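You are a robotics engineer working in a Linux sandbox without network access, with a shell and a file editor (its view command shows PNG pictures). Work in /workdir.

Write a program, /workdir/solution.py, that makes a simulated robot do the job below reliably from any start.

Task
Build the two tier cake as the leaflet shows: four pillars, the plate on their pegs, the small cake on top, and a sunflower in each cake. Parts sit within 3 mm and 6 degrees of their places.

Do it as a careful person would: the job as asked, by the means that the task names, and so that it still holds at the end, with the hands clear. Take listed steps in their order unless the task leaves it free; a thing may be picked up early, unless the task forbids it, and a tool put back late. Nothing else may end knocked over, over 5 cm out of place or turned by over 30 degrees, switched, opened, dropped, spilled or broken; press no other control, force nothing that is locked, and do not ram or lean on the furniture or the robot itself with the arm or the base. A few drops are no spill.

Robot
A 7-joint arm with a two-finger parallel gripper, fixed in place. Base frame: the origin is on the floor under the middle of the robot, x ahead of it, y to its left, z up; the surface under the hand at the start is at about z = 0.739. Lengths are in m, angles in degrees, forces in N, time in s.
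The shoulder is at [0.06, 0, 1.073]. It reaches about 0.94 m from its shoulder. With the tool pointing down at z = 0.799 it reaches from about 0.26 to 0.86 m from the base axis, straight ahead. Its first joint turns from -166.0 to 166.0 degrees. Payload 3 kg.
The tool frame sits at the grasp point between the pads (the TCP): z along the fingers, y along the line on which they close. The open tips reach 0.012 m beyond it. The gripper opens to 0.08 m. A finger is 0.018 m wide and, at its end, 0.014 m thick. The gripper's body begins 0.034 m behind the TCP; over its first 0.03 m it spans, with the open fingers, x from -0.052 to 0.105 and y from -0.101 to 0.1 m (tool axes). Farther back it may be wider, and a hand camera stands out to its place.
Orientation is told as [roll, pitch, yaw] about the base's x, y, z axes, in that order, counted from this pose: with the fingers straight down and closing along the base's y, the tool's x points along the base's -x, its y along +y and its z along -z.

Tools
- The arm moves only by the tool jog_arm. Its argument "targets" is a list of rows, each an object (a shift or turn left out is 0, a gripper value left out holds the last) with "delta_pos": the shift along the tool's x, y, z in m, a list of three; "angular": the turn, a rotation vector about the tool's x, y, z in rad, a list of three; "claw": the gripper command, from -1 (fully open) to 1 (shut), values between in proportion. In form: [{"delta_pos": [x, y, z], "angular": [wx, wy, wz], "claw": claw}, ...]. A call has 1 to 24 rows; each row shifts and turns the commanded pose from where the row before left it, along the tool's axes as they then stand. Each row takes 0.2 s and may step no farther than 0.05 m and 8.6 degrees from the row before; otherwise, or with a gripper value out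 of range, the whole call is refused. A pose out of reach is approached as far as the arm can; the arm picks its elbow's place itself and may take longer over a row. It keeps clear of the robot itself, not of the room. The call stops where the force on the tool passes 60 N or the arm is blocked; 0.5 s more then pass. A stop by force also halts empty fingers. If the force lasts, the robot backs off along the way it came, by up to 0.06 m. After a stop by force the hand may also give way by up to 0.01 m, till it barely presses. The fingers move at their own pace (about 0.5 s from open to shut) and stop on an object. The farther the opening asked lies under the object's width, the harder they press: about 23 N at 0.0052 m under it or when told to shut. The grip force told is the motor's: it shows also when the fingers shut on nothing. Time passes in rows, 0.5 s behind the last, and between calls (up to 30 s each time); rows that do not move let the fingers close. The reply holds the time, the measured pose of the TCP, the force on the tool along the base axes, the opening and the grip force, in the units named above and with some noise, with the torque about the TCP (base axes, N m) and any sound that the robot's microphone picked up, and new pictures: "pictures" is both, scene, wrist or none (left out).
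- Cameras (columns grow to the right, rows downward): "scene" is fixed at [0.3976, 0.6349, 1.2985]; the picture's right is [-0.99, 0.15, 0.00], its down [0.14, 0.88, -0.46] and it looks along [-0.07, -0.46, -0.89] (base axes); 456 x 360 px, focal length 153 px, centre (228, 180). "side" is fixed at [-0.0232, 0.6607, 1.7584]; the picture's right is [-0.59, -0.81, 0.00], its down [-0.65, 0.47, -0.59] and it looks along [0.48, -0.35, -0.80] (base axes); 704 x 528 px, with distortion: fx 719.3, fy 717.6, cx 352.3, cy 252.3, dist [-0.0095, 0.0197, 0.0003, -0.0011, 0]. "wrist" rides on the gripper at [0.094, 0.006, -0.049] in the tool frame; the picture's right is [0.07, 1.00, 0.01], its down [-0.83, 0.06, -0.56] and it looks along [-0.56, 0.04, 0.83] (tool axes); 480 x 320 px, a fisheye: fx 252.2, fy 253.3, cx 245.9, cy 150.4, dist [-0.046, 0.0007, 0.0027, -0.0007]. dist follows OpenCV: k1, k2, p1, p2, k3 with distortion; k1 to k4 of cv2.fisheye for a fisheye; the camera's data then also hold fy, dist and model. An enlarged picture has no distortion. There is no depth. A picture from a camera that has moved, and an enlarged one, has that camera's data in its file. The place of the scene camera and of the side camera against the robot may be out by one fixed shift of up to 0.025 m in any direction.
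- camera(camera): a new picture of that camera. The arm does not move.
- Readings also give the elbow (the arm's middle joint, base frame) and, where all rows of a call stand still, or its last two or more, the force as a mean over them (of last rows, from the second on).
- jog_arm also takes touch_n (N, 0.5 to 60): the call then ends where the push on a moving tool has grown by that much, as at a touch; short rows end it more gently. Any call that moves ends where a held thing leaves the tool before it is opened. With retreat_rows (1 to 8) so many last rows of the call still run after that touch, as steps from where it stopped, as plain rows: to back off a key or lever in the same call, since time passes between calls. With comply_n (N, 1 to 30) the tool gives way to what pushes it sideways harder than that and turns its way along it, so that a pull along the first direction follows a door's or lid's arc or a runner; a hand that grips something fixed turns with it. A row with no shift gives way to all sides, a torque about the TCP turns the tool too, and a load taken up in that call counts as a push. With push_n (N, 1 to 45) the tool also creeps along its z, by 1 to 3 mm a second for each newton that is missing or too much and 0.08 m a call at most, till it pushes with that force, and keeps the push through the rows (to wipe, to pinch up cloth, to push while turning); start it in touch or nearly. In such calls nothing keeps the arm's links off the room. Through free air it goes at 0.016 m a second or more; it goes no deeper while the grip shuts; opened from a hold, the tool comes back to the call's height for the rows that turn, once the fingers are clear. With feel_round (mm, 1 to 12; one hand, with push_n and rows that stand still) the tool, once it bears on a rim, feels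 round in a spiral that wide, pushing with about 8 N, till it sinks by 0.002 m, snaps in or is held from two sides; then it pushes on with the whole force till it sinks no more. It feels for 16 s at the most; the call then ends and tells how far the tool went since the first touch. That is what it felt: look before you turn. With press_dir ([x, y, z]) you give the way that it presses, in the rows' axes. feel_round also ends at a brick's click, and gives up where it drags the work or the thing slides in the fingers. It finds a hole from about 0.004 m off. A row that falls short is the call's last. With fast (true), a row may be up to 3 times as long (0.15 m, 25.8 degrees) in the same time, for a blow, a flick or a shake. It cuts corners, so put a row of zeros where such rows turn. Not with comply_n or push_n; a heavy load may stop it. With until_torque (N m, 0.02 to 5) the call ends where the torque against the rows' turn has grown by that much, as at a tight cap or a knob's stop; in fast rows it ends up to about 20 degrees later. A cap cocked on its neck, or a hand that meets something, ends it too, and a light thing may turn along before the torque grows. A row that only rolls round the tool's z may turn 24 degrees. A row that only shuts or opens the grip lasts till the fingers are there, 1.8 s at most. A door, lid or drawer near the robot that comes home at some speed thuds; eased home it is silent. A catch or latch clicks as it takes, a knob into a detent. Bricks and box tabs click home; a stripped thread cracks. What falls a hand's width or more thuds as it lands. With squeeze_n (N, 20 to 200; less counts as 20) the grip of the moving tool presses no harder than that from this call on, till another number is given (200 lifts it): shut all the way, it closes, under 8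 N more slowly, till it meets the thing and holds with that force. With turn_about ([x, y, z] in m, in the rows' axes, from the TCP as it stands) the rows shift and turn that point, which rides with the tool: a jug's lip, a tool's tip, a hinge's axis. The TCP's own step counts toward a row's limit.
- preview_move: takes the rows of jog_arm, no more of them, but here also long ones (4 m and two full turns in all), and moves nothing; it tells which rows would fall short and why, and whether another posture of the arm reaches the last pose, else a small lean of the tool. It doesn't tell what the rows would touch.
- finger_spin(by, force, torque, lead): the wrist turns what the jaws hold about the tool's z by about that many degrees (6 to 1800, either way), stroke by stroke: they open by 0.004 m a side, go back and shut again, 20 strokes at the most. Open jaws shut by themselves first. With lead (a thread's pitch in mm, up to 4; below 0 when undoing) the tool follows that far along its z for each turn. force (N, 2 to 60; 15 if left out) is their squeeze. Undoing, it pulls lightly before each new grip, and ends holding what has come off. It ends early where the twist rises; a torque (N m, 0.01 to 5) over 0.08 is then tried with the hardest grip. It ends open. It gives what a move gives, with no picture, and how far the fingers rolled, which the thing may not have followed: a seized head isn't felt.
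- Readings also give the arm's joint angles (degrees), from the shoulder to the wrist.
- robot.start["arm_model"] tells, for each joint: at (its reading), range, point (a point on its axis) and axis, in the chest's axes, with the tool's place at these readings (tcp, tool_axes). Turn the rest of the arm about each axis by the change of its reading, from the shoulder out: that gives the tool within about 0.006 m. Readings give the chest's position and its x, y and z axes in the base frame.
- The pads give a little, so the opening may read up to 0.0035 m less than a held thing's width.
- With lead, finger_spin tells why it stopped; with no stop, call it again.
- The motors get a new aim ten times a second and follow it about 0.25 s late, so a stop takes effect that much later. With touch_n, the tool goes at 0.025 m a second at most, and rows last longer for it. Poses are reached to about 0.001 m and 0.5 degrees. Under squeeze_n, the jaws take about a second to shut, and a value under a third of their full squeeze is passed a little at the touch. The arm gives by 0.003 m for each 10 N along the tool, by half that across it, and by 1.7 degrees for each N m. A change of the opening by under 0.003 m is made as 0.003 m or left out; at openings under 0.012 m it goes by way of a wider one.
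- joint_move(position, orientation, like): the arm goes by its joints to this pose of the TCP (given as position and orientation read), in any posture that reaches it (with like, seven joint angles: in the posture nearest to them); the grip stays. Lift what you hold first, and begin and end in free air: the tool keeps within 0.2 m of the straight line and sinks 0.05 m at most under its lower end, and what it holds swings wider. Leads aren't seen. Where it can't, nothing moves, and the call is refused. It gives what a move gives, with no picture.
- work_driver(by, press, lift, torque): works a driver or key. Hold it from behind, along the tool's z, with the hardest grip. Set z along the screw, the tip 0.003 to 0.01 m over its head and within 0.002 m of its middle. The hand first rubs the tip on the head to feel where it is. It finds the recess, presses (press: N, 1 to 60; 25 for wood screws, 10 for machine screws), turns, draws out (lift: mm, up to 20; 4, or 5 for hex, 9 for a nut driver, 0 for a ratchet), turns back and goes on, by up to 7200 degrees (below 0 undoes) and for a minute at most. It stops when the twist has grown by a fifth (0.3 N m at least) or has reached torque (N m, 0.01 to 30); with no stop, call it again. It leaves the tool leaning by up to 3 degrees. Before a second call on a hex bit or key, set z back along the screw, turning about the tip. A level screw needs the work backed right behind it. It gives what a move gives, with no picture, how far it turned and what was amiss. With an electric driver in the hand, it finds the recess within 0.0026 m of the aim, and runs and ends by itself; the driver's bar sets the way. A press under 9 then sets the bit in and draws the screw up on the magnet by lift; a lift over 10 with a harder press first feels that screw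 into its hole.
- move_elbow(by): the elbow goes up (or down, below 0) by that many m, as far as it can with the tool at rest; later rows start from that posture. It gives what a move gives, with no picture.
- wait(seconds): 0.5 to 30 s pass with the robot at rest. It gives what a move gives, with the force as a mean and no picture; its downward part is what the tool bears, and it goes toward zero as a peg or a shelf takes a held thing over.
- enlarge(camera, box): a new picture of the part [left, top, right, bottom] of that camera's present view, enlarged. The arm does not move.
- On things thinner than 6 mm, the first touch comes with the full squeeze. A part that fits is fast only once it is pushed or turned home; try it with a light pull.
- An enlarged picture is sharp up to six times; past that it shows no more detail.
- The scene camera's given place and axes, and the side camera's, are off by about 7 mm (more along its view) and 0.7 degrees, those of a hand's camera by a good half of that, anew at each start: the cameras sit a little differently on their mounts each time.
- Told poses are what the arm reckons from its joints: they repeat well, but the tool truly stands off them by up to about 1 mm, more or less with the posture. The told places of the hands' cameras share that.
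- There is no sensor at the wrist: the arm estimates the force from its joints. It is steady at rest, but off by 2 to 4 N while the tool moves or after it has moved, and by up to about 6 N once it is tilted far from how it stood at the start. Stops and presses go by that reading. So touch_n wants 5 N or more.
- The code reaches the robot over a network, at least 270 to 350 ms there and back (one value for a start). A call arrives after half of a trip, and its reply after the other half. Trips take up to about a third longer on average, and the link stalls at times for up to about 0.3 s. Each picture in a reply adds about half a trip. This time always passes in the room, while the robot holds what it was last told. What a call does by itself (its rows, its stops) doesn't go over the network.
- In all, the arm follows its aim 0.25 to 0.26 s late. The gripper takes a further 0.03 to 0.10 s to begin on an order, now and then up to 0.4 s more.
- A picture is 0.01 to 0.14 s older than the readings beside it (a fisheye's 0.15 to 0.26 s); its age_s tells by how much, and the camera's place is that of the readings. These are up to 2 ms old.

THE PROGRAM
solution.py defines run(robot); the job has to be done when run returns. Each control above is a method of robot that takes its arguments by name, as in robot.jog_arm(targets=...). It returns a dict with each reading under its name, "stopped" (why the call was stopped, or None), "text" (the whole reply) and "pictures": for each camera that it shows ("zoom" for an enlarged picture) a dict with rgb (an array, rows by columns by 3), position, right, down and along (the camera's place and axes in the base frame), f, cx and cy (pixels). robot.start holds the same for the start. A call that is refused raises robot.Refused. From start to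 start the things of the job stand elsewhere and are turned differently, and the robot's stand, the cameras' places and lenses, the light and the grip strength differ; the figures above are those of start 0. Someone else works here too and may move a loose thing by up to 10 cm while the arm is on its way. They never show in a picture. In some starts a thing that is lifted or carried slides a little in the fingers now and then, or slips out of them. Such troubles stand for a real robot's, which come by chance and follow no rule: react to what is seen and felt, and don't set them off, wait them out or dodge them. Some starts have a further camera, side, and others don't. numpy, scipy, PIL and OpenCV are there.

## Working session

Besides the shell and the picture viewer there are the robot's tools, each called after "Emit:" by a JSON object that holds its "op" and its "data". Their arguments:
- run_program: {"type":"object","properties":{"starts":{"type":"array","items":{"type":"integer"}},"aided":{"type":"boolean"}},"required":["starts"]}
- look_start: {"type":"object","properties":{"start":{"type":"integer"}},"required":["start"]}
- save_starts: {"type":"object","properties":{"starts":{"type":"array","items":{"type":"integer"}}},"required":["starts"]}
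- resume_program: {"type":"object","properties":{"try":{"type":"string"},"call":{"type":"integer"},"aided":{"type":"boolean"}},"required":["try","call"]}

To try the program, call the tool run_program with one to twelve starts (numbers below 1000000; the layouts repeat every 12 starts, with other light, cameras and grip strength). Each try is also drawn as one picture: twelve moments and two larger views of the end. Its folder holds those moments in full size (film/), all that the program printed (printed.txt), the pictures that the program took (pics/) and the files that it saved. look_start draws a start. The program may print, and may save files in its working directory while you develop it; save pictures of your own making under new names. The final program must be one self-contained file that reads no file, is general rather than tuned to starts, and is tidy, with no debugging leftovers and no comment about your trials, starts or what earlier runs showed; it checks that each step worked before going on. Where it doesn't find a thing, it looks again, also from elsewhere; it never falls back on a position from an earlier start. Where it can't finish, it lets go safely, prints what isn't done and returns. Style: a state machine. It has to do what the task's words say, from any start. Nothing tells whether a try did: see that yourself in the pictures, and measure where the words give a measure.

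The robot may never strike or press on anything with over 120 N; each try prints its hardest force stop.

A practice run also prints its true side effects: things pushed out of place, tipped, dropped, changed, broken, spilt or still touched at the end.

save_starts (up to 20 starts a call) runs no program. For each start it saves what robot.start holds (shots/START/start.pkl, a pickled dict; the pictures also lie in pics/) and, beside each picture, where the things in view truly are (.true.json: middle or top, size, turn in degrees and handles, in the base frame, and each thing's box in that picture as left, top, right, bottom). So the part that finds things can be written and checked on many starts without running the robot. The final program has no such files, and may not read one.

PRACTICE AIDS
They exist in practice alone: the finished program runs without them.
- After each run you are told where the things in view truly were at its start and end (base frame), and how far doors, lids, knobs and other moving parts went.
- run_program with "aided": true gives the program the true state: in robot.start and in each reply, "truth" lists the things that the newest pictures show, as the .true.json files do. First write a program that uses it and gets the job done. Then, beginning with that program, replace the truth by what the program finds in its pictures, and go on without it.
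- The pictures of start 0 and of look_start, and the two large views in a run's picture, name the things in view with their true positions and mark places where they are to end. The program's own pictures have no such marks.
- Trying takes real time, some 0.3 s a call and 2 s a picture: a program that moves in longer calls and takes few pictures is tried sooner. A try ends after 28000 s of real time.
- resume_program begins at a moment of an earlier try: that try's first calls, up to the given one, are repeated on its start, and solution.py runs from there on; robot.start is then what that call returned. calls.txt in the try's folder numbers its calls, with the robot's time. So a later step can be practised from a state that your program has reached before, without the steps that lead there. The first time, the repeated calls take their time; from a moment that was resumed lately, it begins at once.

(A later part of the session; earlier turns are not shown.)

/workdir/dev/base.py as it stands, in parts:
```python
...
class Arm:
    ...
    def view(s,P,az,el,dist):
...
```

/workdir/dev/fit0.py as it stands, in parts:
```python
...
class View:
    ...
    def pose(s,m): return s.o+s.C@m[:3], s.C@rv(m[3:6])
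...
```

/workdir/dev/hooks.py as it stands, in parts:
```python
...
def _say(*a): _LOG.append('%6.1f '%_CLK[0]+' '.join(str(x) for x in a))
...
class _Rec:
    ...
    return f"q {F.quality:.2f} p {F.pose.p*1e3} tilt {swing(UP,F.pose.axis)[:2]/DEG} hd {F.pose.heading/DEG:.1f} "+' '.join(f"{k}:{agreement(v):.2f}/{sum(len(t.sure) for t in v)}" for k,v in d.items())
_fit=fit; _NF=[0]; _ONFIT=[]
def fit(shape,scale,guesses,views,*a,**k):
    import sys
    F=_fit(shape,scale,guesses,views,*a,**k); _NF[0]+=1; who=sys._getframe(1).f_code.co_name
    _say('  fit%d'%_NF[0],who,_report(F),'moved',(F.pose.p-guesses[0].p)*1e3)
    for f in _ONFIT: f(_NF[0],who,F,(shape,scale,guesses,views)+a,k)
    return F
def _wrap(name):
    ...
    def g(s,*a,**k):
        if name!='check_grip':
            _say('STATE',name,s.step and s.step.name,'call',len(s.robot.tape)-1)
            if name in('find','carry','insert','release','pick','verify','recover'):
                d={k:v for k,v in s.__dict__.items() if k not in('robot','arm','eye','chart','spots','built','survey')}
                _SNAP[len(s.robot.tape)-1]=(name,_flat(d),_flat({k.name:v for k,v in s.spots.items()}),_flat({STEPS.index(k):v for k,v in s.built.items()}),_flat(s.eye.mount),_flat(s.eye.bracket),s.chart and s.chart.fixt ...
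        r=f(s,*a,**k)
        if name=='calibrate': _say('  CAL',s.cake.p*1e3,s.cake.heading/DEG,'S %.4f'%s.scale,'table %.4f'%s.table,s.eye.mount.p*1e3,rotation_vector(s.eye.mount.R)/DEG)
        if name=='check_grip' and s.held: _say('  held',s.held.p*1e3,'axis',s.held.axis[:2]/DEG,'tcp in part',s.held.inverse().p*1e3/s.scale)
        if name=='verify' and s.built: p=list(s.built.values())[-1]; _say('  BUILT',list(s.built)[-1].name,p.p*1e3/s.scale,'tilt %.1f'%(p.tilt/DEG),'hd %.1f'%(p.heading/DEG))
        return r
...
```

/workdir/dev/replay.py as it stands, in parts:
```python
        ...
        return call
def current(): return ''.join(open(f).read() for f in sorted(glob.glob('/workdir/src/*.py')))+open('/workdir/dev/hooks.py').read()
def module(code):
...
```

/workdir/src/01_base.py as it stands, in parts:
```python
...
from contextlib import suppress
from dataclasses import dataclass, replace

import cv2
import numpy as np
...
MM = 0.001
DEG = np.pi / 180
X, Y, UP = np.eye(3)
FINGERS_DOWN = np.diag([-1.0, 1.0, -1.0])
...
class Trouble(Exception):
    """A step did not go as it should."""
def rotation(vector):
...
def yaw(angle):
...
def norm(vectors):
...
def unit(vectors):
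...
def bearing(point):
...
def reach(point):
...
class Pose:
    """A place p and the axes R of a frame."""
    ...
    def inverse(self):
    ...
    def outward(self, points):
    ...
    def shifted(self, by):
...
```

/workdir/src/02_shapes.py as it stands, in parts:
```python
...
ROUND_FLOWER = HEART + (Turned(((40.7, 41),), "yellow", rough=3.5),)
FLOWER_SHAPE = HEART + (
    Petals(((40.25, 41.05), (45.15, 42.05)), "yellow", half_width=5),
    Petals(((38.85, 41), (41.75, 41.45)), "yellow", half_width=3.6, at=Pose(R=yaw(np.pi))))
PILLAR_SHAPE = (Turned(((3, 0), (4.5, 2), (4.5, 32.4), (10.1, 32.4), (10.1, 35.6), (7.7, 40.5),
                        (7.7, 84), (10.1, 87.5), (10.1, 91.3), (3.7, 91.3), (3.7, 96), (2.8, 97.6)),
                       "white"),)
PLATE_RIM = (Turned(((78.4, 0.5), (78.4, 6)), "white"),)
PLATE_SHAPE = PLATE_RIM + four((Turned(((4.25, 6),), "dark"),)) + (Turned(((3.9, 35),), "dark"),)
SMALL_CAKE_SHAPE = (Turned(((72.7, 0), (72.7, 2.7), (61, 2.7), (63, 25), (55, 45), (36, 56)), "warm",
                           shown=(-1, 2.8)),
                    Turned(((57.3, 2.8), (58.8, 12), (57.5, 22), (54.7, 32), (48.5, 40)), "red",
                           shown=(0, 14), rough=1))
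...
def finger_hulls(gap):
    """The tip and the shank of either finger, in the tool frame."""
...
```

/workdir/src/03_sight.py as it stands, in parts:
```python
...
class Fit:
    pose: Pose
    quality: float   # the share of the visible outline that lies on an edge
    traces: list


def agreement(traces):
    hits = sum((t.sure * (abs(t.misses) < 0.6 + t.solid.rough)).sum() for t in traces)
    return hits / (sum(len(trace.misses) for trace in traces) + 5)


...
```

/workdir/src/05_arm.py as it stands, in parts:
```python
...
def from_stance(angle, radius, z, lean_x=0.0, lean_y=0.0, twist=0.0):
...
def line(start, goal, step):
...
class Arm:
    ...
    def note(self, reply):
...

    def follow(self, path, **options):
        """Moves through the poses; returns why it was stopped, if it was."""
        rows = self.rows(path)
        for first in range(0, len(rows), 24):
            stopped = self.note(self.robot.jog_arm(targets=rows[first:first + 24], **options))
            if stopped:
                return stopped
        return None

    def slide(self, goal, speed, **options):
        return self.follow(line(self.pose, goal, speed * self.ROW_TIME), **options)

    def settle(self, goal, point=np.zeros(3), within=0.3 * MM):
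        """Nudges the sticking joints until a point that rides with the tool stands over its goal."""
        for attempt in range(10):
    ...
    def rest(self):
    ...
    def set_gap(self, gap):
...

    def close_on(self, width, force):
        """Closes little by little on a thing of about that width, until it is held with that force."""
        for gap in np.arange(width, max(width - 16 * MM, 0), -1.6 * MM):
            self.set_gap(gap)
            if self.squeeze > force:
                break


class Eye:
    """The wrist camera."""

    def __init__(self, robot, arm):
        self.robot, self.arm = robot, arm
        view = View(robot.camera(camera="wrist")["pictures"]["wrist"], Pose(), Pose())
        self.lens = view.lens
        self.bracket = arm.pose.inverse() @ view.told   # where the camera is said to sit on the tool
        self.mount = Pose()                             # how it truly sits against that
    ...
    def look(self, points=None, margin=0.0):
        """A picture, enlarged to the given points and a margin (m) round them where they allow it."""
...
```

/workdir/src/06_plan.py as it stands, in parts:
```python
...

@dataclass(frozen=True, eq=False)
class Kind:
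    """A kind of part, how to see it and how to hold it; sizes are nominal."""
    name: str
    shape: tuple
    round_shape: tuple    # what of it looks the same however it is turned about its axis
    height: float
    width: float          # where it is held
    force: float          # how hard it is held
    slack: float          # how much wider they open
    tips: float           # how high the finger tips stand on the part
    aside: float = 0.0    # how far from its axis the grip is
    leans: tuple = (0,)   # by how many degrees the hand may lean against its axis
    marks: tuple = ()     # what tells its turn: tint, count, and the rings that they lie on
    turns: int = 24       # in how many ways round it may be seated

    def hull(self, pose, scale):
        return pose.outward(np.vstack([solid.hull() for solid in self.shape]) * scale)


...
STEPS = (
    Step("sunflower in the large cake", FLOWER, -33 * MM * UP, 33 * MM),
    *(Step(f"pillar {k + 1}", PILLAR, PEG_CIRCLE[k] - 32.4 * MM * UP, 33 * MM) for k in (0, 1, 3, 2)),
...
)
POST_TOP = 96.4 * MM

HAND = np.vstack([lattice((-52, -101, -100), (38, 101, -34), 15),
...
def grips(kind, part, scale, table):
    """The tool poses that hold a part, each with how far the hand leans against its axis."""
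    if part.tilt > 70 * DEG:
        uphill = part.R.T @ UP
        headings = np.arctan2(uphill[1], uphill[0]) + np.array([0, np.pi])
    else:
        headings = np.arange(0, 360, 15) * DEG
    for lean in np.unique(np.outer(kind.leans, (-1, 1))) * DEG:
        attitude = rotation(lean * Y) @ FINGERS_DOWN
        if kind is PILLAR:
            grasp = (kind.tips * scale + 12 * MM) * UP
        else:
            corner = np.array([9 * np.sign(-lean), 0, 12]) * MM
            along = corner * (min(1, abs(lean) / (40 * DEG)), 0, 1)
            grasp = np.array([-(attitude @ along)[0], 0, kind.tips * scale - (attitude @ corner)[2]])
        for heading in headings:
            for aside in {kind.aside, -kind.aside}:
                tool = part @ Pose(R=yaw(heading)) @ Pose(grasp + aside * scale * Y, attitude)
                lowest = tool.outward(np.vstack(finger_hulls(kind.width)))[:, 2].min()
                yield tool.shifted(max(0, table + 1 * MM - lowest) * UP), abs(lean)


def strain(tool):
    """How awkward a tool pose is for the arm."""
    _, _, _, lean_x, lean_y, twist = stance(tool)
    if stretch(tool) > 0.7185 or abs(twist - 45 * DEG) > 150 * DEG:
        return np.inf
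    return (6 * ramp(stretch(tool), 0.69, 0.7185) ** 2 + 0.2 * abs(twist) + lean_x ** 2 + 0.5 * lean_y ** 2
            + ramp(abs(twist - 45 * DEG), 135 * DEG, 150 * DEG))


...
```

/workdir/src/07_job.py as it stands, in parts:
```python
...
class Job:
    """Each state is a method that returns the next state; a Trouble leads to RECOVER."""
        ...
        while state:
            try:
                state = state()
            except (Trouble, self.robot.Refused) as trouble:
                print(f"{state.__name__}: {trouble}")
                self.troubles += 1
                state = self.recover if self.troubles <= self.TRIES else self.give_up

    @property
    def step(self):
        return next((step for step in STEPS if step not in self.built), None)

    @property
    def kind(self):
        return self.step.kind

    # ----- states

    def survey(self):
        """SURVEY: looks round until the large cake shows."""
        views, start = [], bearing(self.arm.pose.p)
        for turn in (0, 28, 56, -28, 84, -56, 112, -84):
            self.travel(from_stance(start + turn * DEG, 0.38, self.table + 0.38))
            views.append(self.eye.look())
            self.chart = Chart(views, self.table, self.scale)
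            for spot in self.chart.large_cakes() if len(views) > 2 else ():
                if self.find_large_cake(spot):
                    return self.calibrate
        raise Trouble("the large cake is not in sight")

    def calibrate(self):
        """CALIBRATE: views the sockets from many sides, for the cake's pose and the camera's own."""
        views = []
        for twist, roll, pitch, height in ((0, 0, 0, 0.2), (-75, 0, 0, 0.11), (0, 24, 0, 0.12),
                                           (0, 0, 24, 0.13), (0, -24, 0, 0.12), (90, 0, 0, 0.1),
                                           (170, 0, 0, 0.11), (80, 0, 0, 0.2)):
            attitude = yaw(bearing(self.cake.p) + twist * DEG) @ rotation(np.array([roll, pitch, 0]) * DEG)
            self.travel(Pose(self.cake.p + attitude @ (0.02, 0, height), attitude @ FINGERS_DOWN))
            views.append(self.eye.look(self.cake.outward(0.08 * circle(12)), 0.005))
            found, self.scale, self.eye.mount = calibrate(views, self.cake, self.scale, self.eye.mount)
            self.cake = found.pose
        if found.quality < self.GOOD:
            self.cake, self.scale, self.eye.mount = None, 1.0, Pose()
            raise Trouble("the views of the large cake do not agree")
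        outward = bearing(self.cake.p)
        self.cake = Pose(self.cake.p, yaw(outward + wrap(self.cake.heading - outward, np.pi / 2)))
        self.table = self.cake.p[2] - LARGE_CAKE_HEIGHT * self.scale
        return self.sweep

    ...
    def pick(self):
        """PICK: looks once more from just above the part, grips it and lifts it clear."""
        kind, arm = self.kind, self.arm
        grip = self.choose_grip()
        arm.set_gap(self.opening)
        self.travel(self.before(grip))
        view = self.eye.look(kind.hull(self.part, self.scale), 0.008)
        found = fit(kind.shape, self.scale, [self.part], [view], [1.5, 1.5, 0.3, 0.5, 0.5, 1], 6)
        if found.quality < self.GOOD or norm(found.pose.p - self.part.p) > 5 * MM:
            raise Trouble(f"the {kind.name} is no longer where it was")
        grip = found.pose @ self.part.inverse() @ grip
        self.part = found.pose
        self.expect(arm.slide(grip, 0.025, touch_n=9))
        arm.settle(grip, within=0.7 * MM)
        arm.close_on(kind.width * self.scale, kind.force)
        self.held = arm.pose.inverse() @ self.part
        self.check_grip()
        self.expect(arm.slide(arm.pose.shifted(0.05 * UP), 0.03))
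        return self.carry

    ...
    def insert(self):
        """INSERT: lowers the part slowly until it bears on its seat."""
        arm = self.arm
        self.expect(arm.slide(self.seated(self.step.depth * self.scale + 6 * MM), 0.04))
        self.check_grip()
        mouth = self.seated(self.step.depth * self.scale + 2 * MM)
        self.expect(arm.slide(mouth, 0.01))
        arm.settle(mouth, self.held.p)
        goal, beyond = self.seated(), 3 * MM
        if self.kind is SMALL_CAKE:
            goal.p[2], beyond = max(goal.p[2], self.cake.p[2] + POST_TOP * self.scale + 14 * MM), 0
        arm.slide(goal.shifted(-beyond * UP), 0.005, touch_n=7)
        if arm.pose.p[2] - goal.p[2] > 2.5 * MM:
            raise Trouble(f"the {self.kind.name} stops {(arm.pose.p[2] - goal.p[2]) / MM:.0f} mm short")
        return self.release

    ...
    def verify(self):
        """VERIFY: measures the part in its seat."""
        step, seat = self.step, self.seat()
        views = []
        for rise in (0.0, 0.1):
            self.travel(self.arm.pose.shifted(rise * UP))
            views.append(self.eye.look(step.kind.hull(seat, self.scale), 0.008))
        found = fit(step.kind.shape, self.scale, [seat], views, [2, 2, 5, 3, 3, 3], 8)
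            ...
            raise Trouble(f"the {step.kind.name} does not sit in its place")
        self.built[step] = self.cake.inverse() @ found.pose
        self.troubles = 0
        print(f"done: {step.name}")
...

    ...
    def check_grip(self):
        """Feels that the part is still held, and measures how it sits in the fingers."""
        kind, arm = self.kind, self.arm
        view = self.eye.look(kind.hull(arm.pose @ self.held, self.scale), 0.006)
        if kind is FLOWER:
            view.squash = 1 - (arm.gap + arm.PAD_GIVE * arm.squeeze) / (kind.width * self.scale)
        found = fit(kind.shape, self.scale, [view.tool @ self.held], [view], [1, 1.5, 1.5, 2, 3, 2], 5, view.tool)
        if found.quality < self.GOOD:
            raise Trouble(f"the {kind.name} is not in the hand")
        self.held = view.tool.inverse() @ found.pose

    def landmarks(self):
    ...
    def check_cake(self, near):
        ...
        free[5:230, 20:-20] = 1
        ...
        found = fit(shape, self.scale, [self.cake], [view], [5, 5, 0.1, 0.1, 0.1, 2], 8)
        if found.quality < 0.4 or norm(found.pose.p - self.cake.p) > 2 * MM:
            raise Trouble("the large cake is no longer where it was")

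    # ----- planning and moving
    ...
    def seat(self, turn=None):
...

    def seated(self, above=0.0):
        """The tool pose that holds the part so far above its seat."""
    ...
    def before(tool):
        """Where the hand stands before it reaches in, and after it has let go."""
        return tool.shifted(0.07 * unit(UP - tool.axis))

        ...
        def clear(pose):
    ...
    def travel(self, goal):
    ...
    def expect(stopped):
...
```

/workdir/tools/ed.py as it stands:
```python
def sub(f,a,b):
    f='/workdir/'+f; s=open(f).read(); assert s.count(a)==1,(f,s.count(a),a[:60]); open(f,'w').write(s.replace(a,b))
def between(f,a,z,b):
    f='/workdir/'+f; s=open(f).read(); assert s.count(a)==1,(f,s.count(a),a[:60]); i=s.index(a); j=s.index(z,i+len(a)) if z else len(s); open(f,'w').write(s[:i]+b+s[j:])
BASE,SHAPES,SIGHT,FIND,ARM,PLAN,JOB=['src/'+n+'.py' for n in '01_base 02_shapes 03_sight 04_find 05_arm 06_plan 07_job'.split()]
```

```bash
cd /workdir && cat > dev/d7.py <<'E'
_TRIALS=[(20,23,0),(20,23,15),(20,23,30),(20,19,45),(28,20,60),(20,27,0),(12,23,15)]
def _survey(j):
    a=j.arm; r=j.robot
    def tr(): return [t for t in r.camera(camera='wrist')['truth'] if 'velvet' in t['name']][0]
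    c=_TRUTH['red velvet top tier'][0]
    j.travel(from_stance(bearing(c),reach(c),1.0)); t=tr(); S=t['size'][0]/.1452; z0=t['foot_top_z'][0]
    for tilt,tips,dy in _TRIALS:
        t=tr(); c=np.array(t['centre']); F=Pose([c[0],c[1],z0],yaw(bearing(c)+dy*DEG))
        R=rotation(-tilt*DEG*X)@FINGERS_DOWN; g=F@Pose(np.array([0,35-5*np.sin(tilt*DEG),tips])*MM*S-12*MM*R[:,2],R)
        a.set_gap(.060*S); a.slide(g.shifted(-.06*g.axis),.1); s=a.slide(g,.02,touch_n=7); a.settle(g,within=.7*MM)
        def st(): t=tr(); return 'yaw %d tilt %d rel %s'%(t['yaw'],t['tilt'],((np.array(t['centre'])-c-(a.pose.p-g.p))@F.R*1e3).round(1))
        _say('Q ==',tilt,tips,'relyaw %d'%((t['yaw']-F.heading/DEG)%360),'in',st(),s or '')
        o=[]
        for ask in (52,50,48,46,44.3):
            a.set_gap(ask*MM*S); f=a.squeeze; left=r.tape[-1][2]['stopped']; a.rest(); o.append('%.1f:%.1f/%.1f%s'%(a.gap/S*1e3,f,a.squeeze,'!' if left else ''))
            if a.squeeze>5: break
        _say('Q   ',*o,st())
        s=a.slide(g.shifted(.015*UP),.02); a.slide(g.shifted(.015*UP),.02); a.note(r.wait(seconds=8)); _say('Q    up %.1f:%.1f'%(a.gap/S*1e3,a.squeeze),st(),'!' if s else '')
        a.slide(g.shifted(.002*UP),.01); a.set_gap(.060*S); a.rest(); a.slide(g.shifted(-.06*g.axis),.03)
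        if tr()['centre'][2]>c[2]+.01: _say('Q STUCK'); return
Job.survey=_survey
E
./mk dev/d7.py
```

```text
(no output)
```

Emit:
{"op": "run_program", "data": {"starts": [2,9], "aided": true}}

```text
start 2: the program ran to its end; ended at 317 s after 180 calls; force stops 0; side effects: none; picture: runs/024_start2/film.png
truly, at the start (base frame, m): large lemon ring cake middle [0.326, 0.396, 0.785], turned -67.0 degrees; white cake pillar middle [0.163, 0.547, 0.792], turned 34.0 degrees; white cake pillar middle [0.21, 0.573, 0.792], turned -147.0 degrees; white cake pillar middle [0.256, 0.6, 0.792], turned -168.0 degrees; white cake pillar middle [0.303, 0.626, 0.792], turned 162.0 degrees; sunflower pick middle [-0.034, 0.696, 0.762], turned 100.0 degrees; white separator plate middle [0.664, 0.132, 0.755], turned -113.0 degrees; red velvet top tier middle [0.47, 0.007, 0.793], turned -146.0 degrees; sunflower pick middle [0.07, 0.779, 0.762], turned 13.0 degrees; flower block middle [0.095, 0.652, 0.755], turned -52.0 degrees; pillar block middle [0.233, 0.587, 0.755], turned -60.0 degrees
truly, at the end (base frame, m): large lemon ring cake middle [0.326, 0.396, 0.785], turned -67.0 degrees; white cake pillar middle [0.163, 0.547, 0.792], turned 34.0 degrees; white cake pillar middle [0.21, 0.573, 0.792], turned -147.0 degrees; white cake pillar middle [0.256, 0.6, 0.792], turned -168.0 degrees; white cake pillar middle [0.303, 0.626, 0.792], turned 162.0 degrees; sunflower pick middle [-0.034, 0.696, 0.762], turned 100.0 degrees; white separator plate middle [0.664, 0.132, 0.755], turned -113.0 degrees; red velvet top tier middle [0.475, -0.015, 0.793], turned -152.0 degrees; sunflower pick middle [0.07, 0.779, 0.762], turned 13.0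 degrees; round riser middle [0.476, -0.017, 0.75], turned -51.0 degrees

start 9: the program ran to its end; ended at 284 s after 164 calls; force stops 0; side effects: none; picture: runs/024_start9/film.png
truly, at the start (base frame, m): large lemon ring cake middle [0.595, 0.141, 0.784], turned -98.0 degrees; white cake pillar middle [0.393, 0.366, 0.79], turned -67.0 degrees; white cake pillar middle [0.443, 0.359, 0.79], turned -132.0 degrees; white cake pillar middle [0.494, 0.352, 0.79], turned 30.0 degrees; white cake pillar middle [0.544, 0.344, 0.79], turned -17.0 degrees; sunflower pick middle [0.376, 0.478, 0.762], turned -104.0 degrees; white separator plate middle [0.636, -0.137, 0.755], turned -81.0 degrees; red velvet top tier middle [0.447, -0.283, 0.794], turned -56.0 degrees; sunflower pick middle [0.695, 0.581, 0.762], turned -8.0 degrees; pillar block middle [0.468, 0.355, 0.756], turned -98.0 degrees
truly, at the end (base frame, m): large lemon ring cake middle [0.595, 0.141, 0.784], turned -98.0 degrees; white cake pillar middle [0.393, 0.366, 0.79], turned -67.0 degrees; white cake pillar middle [0.443, 0.359, 0.79], turned -132.0 degrees; white cake pillar middle [0.494, 0.352, 0.79], turned 30.0 degrees; white cake pillar middle [0.544, 0.344, 0.79], turned -17.0 degrees; sunflower pick middle [0.376, 0.478, 0.762], turned -104.0 degrees; white separator plate middle [0.636, -0.137, 0.755], turned -81.0 degrees; red velvet top tier middle [0.446, -0.294, 0.794], turned -54.0 degrees; sunflower pick middle [0.695, 0.581, 0.762], turned -8.0 degrees; round riser middle [0.451, -0.26, 0.752], turned -48.0 degrees
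```

```bash
cd /workdir && for s in 2 9; do grep -E -A12 'CRASH' runs/024_start$s/log.txt; grep -E ' Q ' runs/024_start$s/log.txt | cut -c10-190; echo; done
```

```text
== 20 23 relyaw 213 in yaw -146 tilt 0 rel [-0.2  0.4  0.6] 
   52.0:0.0/0.1 49.3:2.5/0.6! 48.0:1.5/0.9 45.9:2.5/2.8! 44.9:1.3/1.7! yaw -144 tilt 2 rel [-0.1  1.   1.4]
   up 44.6:2.7 yaw -144 tilt 2 rel [-0.4  0.8  0.4] 
== 20 23 relyaw 202 in yaw -142 tilt 0 rel [-0.4  0.1 -0.8] 
   52.0:0.3/0.3! 49.3:2.6/1.4! 48.2:1.0/1.8! 45.9:3.6/3.8! 44.3:0.4/2.9! yaw -146 tilt 2 rel [-0.5 -1.2  0.5]
   up 44.3:3.7 yaw -146 tilt 3 rel [ 0.  -1.   1.1] 
== 20 23 relyaw 184 in yaw -146 tilt 0 rel [ 0.4 -0.4  0.2] 
   52.3:0.1/0.3 49.3:1.3/0.8! 48.0:1.2/0.7 45.4:3.4/1.7! 44.6:2.1/3.6! yaw -147 tilt 2 rel [-0.8  0.9  1.4]
   up 44.6:3.1 yaw -147 tilt 3 rel [-0.3  1.4  1.8] 
== 20 19 relyaw 168 in yaw -147 tilt 0 rel [-0.5  0.3  0.3] 
   52.3:7.0/1.3! 49.7:2.4/2.1! 48.0:2.4/2.6 46.4:3.7/3.5 44.6:3.7/3.9! yaw -146 tilt 6 rel [-0.4  1.7  2.4]
   up 44.3:3.2 yaw -146 tilt 7 rel [0.2 1.5 2.5] !
== 28 20 relyaw 151 in yaw -148 tilt 6 rel [1.7 2.3 3.3] 
   52.3:0.9/0.7 49.7:2.7/1.9! 48.5:3.0/2.0 46.2:4.8/3.9 44.9:3.6/3.8 yaw -152 tilt 8 rel [-1.   2.5  3.8]
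   up 44.9:4.0 yaw -151 tilt 8 rel [-0.5  3.6  4.2] 
== 20 27 relyaw 208 in yaw -153 tilt 0 rel [-0.1  0.5  0.2] 
   51.8:0.0/0.1 51.8:0.0/0.1 48.0:2.6/0.9 46.4:0.0/1.9! 44.1:4.2/4.2! yaw -151 tilt 2 rel [ 0.9 -0.7  1.2]
   up 43.9:3.7 yaw -157 tilt 11 rel [-3.1 -1.7 -1.5] 
== 12 23 relyaw 193 in yaw -153 tilt 0 rel [ 0.6  0.2 -0.4] 
   51.8:0.2/0.0 49.0:0.7/0.4 47.7:0.6/0.5 46.4:29.7/1.4! 43.9:3.6/3.1! yaw -155 tilt 1 rel [-1.3  0.6 -0. ]
   up 43.9:2.2 yaw -151 tilt 6 rel [ 1.1 -0.4  0.2] 

== 20 23 relyaw 340 in yaw -56 tilt 0 rel [ 0.1  0.2 -0.8] 
   51.7:2.3/2.3! 49.5:5.6/4.6! 48.9:0.8/4.5! 46.4:4.5/9.8! yaw -55 tilt 1 rel [ 0.3 -0.9 -1.1]
   up 46.4:9.1 yaw -54 tilt 3 rel [ 0.7 -0.8  0.8] 
== 20 23 relyaw 326 in yaw -55 tilt 0 rel [ 0.2 -0.6 -0.4] 
   51.7:0.2/0.3 49.2:4.9/3.3! 48.1:1.8/2.1! 46.4:8.3/7.8 yaw -57 tilt 1 rel [-0.   1.  -0.4]
   up 46.4:6.6 yaw -56 tilt 1 rel [0.3 1.3 0.3] 
== 20 23 relyaw 309 in yaw -57 tilt 0 rel [-0.6 -0.1  0.2] 
   52.0:0.3/2.7! 50.0:1.4/3.1! 48.4:7.9/7.5 yaw -61 tilt 1 rel [-0.1 -0.5  1.5]
   up 48.4:7.7 yaw -61 tilt 1 rel [ 0.  -0.6  1.7] 
== 20 19 relyaw 290 in yaw -61 tilt 0 rel [ 0.  -0.1  1. ] 
   52.3:0.0/0.7! 50.0:4.7/4.1! 48.1:8.6/8.0 yaw -62 tilt 1 rel [-0.4  1.9  1.2]
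   up 48.1:7.4 yaw -62 tilt 1 rel [-0.6  1.4  1.3] !
== 28 20 relyaw 277 in yaw -59 tilt 1 rel [ 0.5 -1.5 -3.1] stopped in row 15: the force on the tool changed by as much as was asked; the commanded pose now lies on the row's line, a
   52.8:5.7/5.7 yaw -58 tilt 2 rel [ 0.1 -2.7 -0.5]
   up 52.5:4.6 yaw -59 tilt 3 rel [ 0.3 -2.6  0.1] 
== 20 27 relyaw 337 in yaw -59 tilt 0 rel [-0.5  0.1 -0.5] 
   51.7:0.5/0.4 50.6:0.1/2.0! 47.6:29.4/0.0! 46.4:8.9/9.3 yaw -58 tilt 1 rel [-1.6 -1.6  0.3]
   up 46.4:8.5 yaw -54 tilt 7 rel [ 2.  -2.  -1.8] 
== 12 23 relyaw 324 in yaw -57 tilt 0 rel [ 0.   0.4 -0.3] 
   51.5:0.2/0.1 51.5:0.2/0.1 46.1:5.9/4.1 46.1:3.9/4.3 44.5:8.9/8.3 yaw -57 tilt 0 rel [-0.4  1.3 -0. ]
   up 44.5:7.8 yaw -57 tilt 0 rel [-0.4  0.8 -0.6] 
```

```bash
cd /workdir && cat > /tmp/e.py <<'E'
exec(open('/workdir/tools/ed.py').read())
between(ARM,'    def follow(','    def slide(','''    def follow(self, path, **options):
        """Moves through the poses; returns why it was stopped, if it was."""
        for _ in range(6):
            rows = self.rows(path)
            stops = (self.note(self.robot.jog_arm(targets=rows[first:first + 24], **options))
                     for first in range(0, len(rows), 24))
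            stopped = next(filter(None, stops), None)
            if not (stopped and "left the tool" in stopped and self.holds()):
                break
            nearest = np.argmin([norm(pose.outward(0.1 * X) - self.pose.outward(0.1 * X)) for pose in path])
            path = line(self.pose, path[nearest], 0.01) + path[nearest + 1:]
        return stopped

''')
between(ARM,'    def close_on(','class Eye','''    def close_on(self, gap, force):
        """Closes to that gap, and a step or two further if the thing is too soft to bear that force."""
        for step in range(3):
            self.set_gap(gap - step * 3.2 * MM)
            self.rest()
            if self.squeeze > force:
                break

    def holds(self):
        """Whether something still presses on the pads; a light grip may read as none for a moment."""
        for _ in range(2):
            if self.squeeze < 0.9:
                self.rest()
        return self.squeeze >= 0.9


''')
between(PLAN,'    width: float ','    leans: tuple','''    width: float          # where it is held
    slack: float          # how much wider the jaws open
    pinch: float          # how far under the width they are sent at first
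    force: float          # with how much it has to be held
    tips: float           # how high the finger tips stand on the part
    press: float          # how far past its seat it is lowered
    aside: float = 0.0    # how far from its axis the grip is
    roll: float = 0.0     # by how much the outer finger of such a grip is rolled downward
''')
between(PLAN,'    def hull(self, pose','@dataclass(frozen=True, eq=False)\nclass Step','''    @property
    def soft(self):
        return self.force < 7

    def hull(self, pose, scale):
        return pose.outward(np.vstack([solid.hull() for solid in self.shape]) * scale)


FLOWER = Kind("sunflower", FLOWER_SHAPE, ROUND_FLOWER, height=51.3 * MM, width=34.2 * MM,
              slack=12 * MM, pinch=5 * MM, force=2.8, tips=42.5 * MM, press=-0.5 * MM,
              leans=(0, 12, 22, 30, 37, 44, 52, 60, 68), marks=("yellow", 11, ((42, 41.5), (43, 41.5))))
PILLAR = Kind("pillar", PILLAR_SHAPE, (replace(PILLAR_SHAPE[0], shown=(32, 99)),), height=97.6 * MM,
              width=20 * MM, slack=14 * MM, pinch=5 * MM, force=12, tips=77 * MM, press=1.5 * MM,
              leans=(0, 20, 40, 55, 70, 90))
PLATE = Kind("plate", PLATE_SHAPE, PLATE_RIM, height=37.5 * MM, width=20.5 * MM,
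             slack=16 * MM, pinch=6 * MM, force=12, tips=17 * MM, press=1.5 * MM,
             leans=(0, 12, 22), marks=("dark", 4, ((62, 6), (64, 6))), turns=4)
SMALL_CAKE = Kind("small cake", SMALL_CAKE_SHAPE, SMALL_CAKE_SHAPE, height=56 * MM, width=51.3 * MM,
                  slack=8.7 * MM, pinch=2.7 * MM, force=3.0, tips=23 * MM, press=-2.5 * MM,
                  aside=37.4 * MM, roll=20 * DEG, marks=("white", 12, ((30, 55), (38, 53), (46, 48))), turns=12)


''')
sub(PLAN,'FLOWER, -33 * MM * UP, 33 * MM','FLOWER, -32.5 * MM * UP, 33 * MM')
sub(PLAN,'POST_TOP = 96.4 * MM\n','')
between(PLAN,'    for lean in np.unique','def strain','''    for lean, side in product(np.unique(np.outer(kind.leans, (-1, 1))) * DEG, (1, -1) if kind.aside else (0,)):
        attitude = rotation(lean * Y - side * kind.roll * X) @ FINGERS_DOWN
        if kind is PILLAR:
            grasp = (kind.tips * scale + 12 * MM) * UP
        else:
            corner = np.array([9 * np.sign(-lean), 0, 12]) * MM
            along = corner * (min(1, abs(lean) / (40 * DEG)), 0, 1)
            grasp = (-(attitude @ along)[0], side * kind.aside * scale, kind.tips * scale - (attitude @ corner)[2])
        for heading in headings:
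            tool = part @ Pose(R=yaw(heading)) @ Pose(grasp, attitude)
            lowest = tool.outward(fingers)[:, 2].min()
            yield tool.shifted(max(0, table + 1 * MM - lowest) * UP), abs(lean)


''')
sub(PLAN,'''    if part.tilt > 70 * DEG:''','''    fingers = np.vstack(finger_hulls(kind.width))
    if part.tilt > 70 * DEG:''')
sub(BASE,'from dataclasses import dataclass, replace\n','from dataclasses import dataclass, replace\nfrom itertools import product\n')
sub(SIGHT,'''    traces: list

''','''    traces: list

    @property
    def error(self):
        return np.minimum(abs(np.concatenate([[1.0]] + [trace.misses for trace in self.traces])), 0.6).mean()

''')
sub(JOB,'arm.close_on(kind.width * self.scale, kind.force)','arm.close_on(kind.width * self.scale - kind.pinch, kind.force)')
sub(JOB,'''        self.check_grip()
        self.expect(arm.slide(arm.pose.shifted(0.05 * UP), 0.03))''','''        self.expect(arm.slide(arm.pose.shifted(0.05 * UP), 0.03))''')
between(JOB,'''        goal, beyond = self.seated(), 3 * MM''','''        return self.release''','''        arm.slide(self.seated(-self.kind.press), 0.005, touch_n=7)
        self.check_grip()
        if not self.sits(arm.pose @ self.held, 4 * MM - self.kind.press):
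            raise Trouble(f"the {self.kind.name} does not go home")
''')
between(JOB,'''        step, seat = self.step, self.seat()''','''        self.built[step]''','''        step, views = self.step, []
        for rise in (0.0, 0.1):
            self.travel(self.arm.pose.shifted(rise * UP))
            views.append(self.eye.look(step.kind.hull(self.seat(), self.scale), 0.008))
        found = fit(step.kind.shape, self.scale, [self.seat()], views, [2, 2, 5, 3, 3, 3], 8)
        if found.quality < self.GOOD or not self.sits(found.pose, 2.8 * MM):
            raise Trouble(f"the {step.kind.name} does not sit in its place")
''')
between(JOB,'''        view = self.eye.look(kind.hull(arm.pose @ self.held''','''        if found.quality < self.GOOD:
            raise Trouble(f"the {kind.name} is not in the hand")''','''        view = self.eye.look(kind.hull(arm.pose @ self.held, self.scale), 0.006)
        squash = 1 - (arm.gap + arm.PAD_GIVE * arm.squeeze) / (kind.width * self.scale)
        fits = []
        for view.squash in squash + np.linspace(-0.03, 0.03, 7) if kind.soft else [0.0]:
            fits.append(fit(kind.shape, self.scale, [view.tool @ self.held], [view],
                            [1, 1.5, 1.5, 2, 3, 2], 5, view.tool))
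        found = min(fits, key=lambda one: one.error)
''')
sub(JOB,'''    def seated(self''','''    def sits(self, pose, within):
        return norm(pose.p - self.seat().p) < within and pose.tilt < 5.5 * DEG

    def seated(self''')
sub(JOB,'return tool.shifted(0.07 * unit(UP - tool.axis))','return tool @ Pose(0.07 * unit((UP - tool.axis) @ tool.R * (1, 0, 1)))')
sub(JOB,'''        if found.quality < 0.4 or norm(found.pose.p - self.cake.p) > 2 * MM:
            raise Trouble("the large cake is no longer where it was")
''','''        if found.quality < self.GOOD:
            raise Trouble("the large cake is no longer where it was")
        self.cake = Pose([*found.pose.p[:2], self.cake.p[2]], yaw(found.pose.heading))
''')
sub('dev/hooks.py',"    _say('  fit%d'%_NF[0],who","    if not views[0].squash: _say('  fit%d'%_NF[0],who")
sub('dev/hooks.py',"    for f in _ONFIT","    if who=='check_grip': _GF.append((F.error,_NF[0],views[0].squash,F.quality))\n    for f in _ONFIT")
sub('dev/hooks.py',"_ONFIT=[]","_ONFIT=[]; _GF=[]")
sub('dev/hooks.py',"s.held.inverse().p*1e3/s.scale)","s.held.inverse().p*1e3/s.scale,'err %.2f fit%d sq %.3f q %.2f'%min(_GF),'%d/%d'%(_GF.index(min(_GF)),len(_GF))); _GF.clear()")
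E
python /tmp/e.py; ./mr 020_start2 299
```

```text
(no output)
```

Emit:
{"op": "resume_program", "data": {"try": "020_start2", "call": 299, "aided": true}}

```text
start 2: the program ran to its end; ended at 536 s after 16 calls; force stops 0; side effects: the hand isn't clear of tc upper; picture: runs/025_start2/film.png
truly, at the start (base frame, m): large lemon ring cake middle [0.326, 0.396, 0.785], turned -67.0 degrees; white cake pillar middle [0.163, 0.547, 0.792], turned 34.0 degrees; white cake pillar middle [0.21, 0.573, 0.792], turned -147.0 degrees; white cake pillar middle [0.256, 0.6, 0.792], turned -168.0 degrees; white cake pillar middle [0.303, 0.626, 0.792], turned 162.0 degrees; sunflower pick middle [-0.034, 0.696, 0.762], turned 100.0 degrees; white separator plate middle [0.664, 0.132, 0.755], turned -113.0 degrees; red velvet top tier middle [0.47, 0.007, 0.793], turned -146.0 degrees; sunflower pick middle [0.07, 0.779, 0.762], turned 13.0 degrees; flower block middle [0.095, 0.652, 0.755], turned -52.0 degrees; pillar block middle [0.233, 0.587, 0.755], turned -60.0 degrees
truly, at the end (base frame, m): large lemon ring cake middle [0.326, 0.396, 0.785], turned -67.0 degrees; white cake pillar middle [0.386, 0.372, 0.85], turned 162.0 degrees; white cake pillar middle [0.302, 0.337, 0.85], turned 140.0 degrees; sunflower pick middle [0.326, 0.397, 0.825], turned 60.0 degrees; white separator plate middle [0.325, 0.396, 0.913], turned -67.0 degrees; red velvet top tier middle [0.477, -0.004, 0.793], turned -146.0 degrees; sunflower pick middle [0.07, 0.779, 0.762], turned 13.0 degrees; round riser middle [0.475, -0.015, 0.75], turned -50.0 degrees
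```

```bash
cd /workdir && d=$(ls runs | tail -1); echo $d; tools/lg $d STATE | sed -E 's/ +/ /g'
```

```text
025_start2
 511.7 STATE pick small cake on the plate call 2
 514.2 #4 jog_ 3 [0.4076, -0.0958, 0.9655] [0.1, -0.1, -15.3] F [-1.5, -1.2, -1.7] gap 0.0611 0.0 j-8,-7
 517.1 #5 jog_ 10 [0.4621, 0.0692, 0.8655] [-19.3, 0.2, 9.1] F [-1.3, -2.2, -2.0] gap 0.0611 0.1 j0,13
 518.5 fit1 pick q 0.92 p [471.16 6.85 763.72] tilt [0.21 0.25] hd 24.0 72.7:0.95/112 57.3:0.81/80 moved [-0.56 0.26 -0.04]
 522.9 #8 jog_ 15 {'touch_n': 9} [0.4657, 0.0434, 0.7984] [-19.7, 0.0, 9.1] F [-1.0, -1.2, -0.4] gap 0.0611 0.1 j-1,8
 524.6 #9 jog_ 4 [0.4659, 0.0447, 0.7983] [-19.9, 0.2, 8.8] F [-1.3, -1.5, -0.6] gap 0.0611 0.1 j-1,8
 526.7 #10 jog_ 3 [0.4657, 0.0447, 0.7982] [-19.8, 0.2, 8.8] F [-1.6, -1.7, -0.9] gap 0.0502 4.6 j-1,8
 526.7 true red velvet top tier [0.472, 0.007, 0.793] yaw -143.0 tilt 1 [0.763, 0.824]
 529.6 #12 jog_ 3 [0.4657, 0.0447, 0.7982] [-19.9, 0.2, 8.7] F [-1.4, -1.7, -1.0] gap 0.0473 3.7 j-1,8
 532.8 #14 jog_ 9 [0.4659, 0.0446, 0.8306] [-19.9, 0.1, 8.8] F [-1.5, -1.6, -0.9] gap 0.0465 0.2 stopped in row 6: the held thing left the tool; the commande j-1,10
 532.8 true red velvet top tier [0.469, 0.004, 0.807] yaw -145.0 tilt 6 [0.77, 0.845]
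 534.2 true red velvet top tier [0.477, -0.004, 0.793] yaw -146.0 tilt 0 [0.764, 0.822]
 535.5 PRINT pick: the arm was stopped: stopped in row 6: the held thing left the tool; the commanded pose is now the measured one
 535.5 PRINT not done: small cake on the plate, sunflower in the small cake
```

```bash
cd /workdir && cat > dev/d7.py <<'E'
_TRIALS=[(20,23,5),(10,20,5),(0,20,5),(15,18,5),(20,23,2.6),(10,20,2.6),(0,20,2.6)]
def _survey(j):
    a=j.arm; r=j.robot
    def tr(): return [t for t in r.camera(camera='wrist')['truth'] if 'velvet' in t['name']][0]
    c=_TRUTH['red velvet top tier'][0]
    j.travel(from_stance(bearing(c),reach(c),1.0)); t=tr(); S=t['size'][0]/.1452; z0=t['foot_top_z'][0]
    for tilt,tips,force in _TRIALS:
        t=tr(); c=np.array(t['centre']); F=Pose([c[0],c[1],z0],yaw(bearing(c)))
        if t['tilt']>2: _say('Q fell',t); return
        R=rotation(-tilt*DEG*X)@FINGERS_DOWN; g=F@Pose(np.array([0,35-5*np.sin(tilt*DEG),tips])*MM*S-12*MM*R[:,2],R)
        op=(57+tilt*.15)*MM*S
        a.set_gap(op); a.slide(g.shifted(-.06*g.axis),.1); s=a.slide(g,.02,touch_n=7); a.settle(g,within=.7*MM)
        def st(): t=tr(); return 't%d %s'%(t['tilt'],((np.array(t['centre'])-c-(a.pose.p-g.p))@F.R*1e3).round().astype(int))
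        o=['Q %2d %d y%2d'%(tilt,tips,(t['yaw']-F.heading/DEG)%90),'BUMP' if s else '']
        for k in range(3):
            a.set_gap((47+tilt*.09)*MM*S-k*3.2*MM); left=r.tape[-1][2]['stopped']; a.rest(); o.append('%.1f:%.1f%s'%(a.gap/S*1e3,a.squeeze,'!' if left else ''))
            if a.squeeze>force: break
        o+=[st()]; n=len(r.tape)
        s=a.slide(g.shifted(.03*UP),.03); o+=['up','%.1f'%a.squeeze,st(),'LOST' if s else '!'*sum(bool(x[2]['stopped']) for x in r.tape[n:])]
        if not s:
            a.note(r.wait(seconds=20)); f=a.force[2]; o+=['20s','%.1f'%a.squeeze,st(),'Fz',f]
        a.slide(a.pose.shifted(-max(0,tr()['centre'][2]-c[2]-.002)*UP),.01); a.set_gap(op); a.rest(); a.slide(g.shifted(-.06*g.axis),.03); _say(*o,a.force[2])
        if tr()['centre'][2]>c[2]+.01: _say('Q STUCK'); return
Job.survey=_survey
E
./mk dev/d7.py
```

```text
(no output)
```

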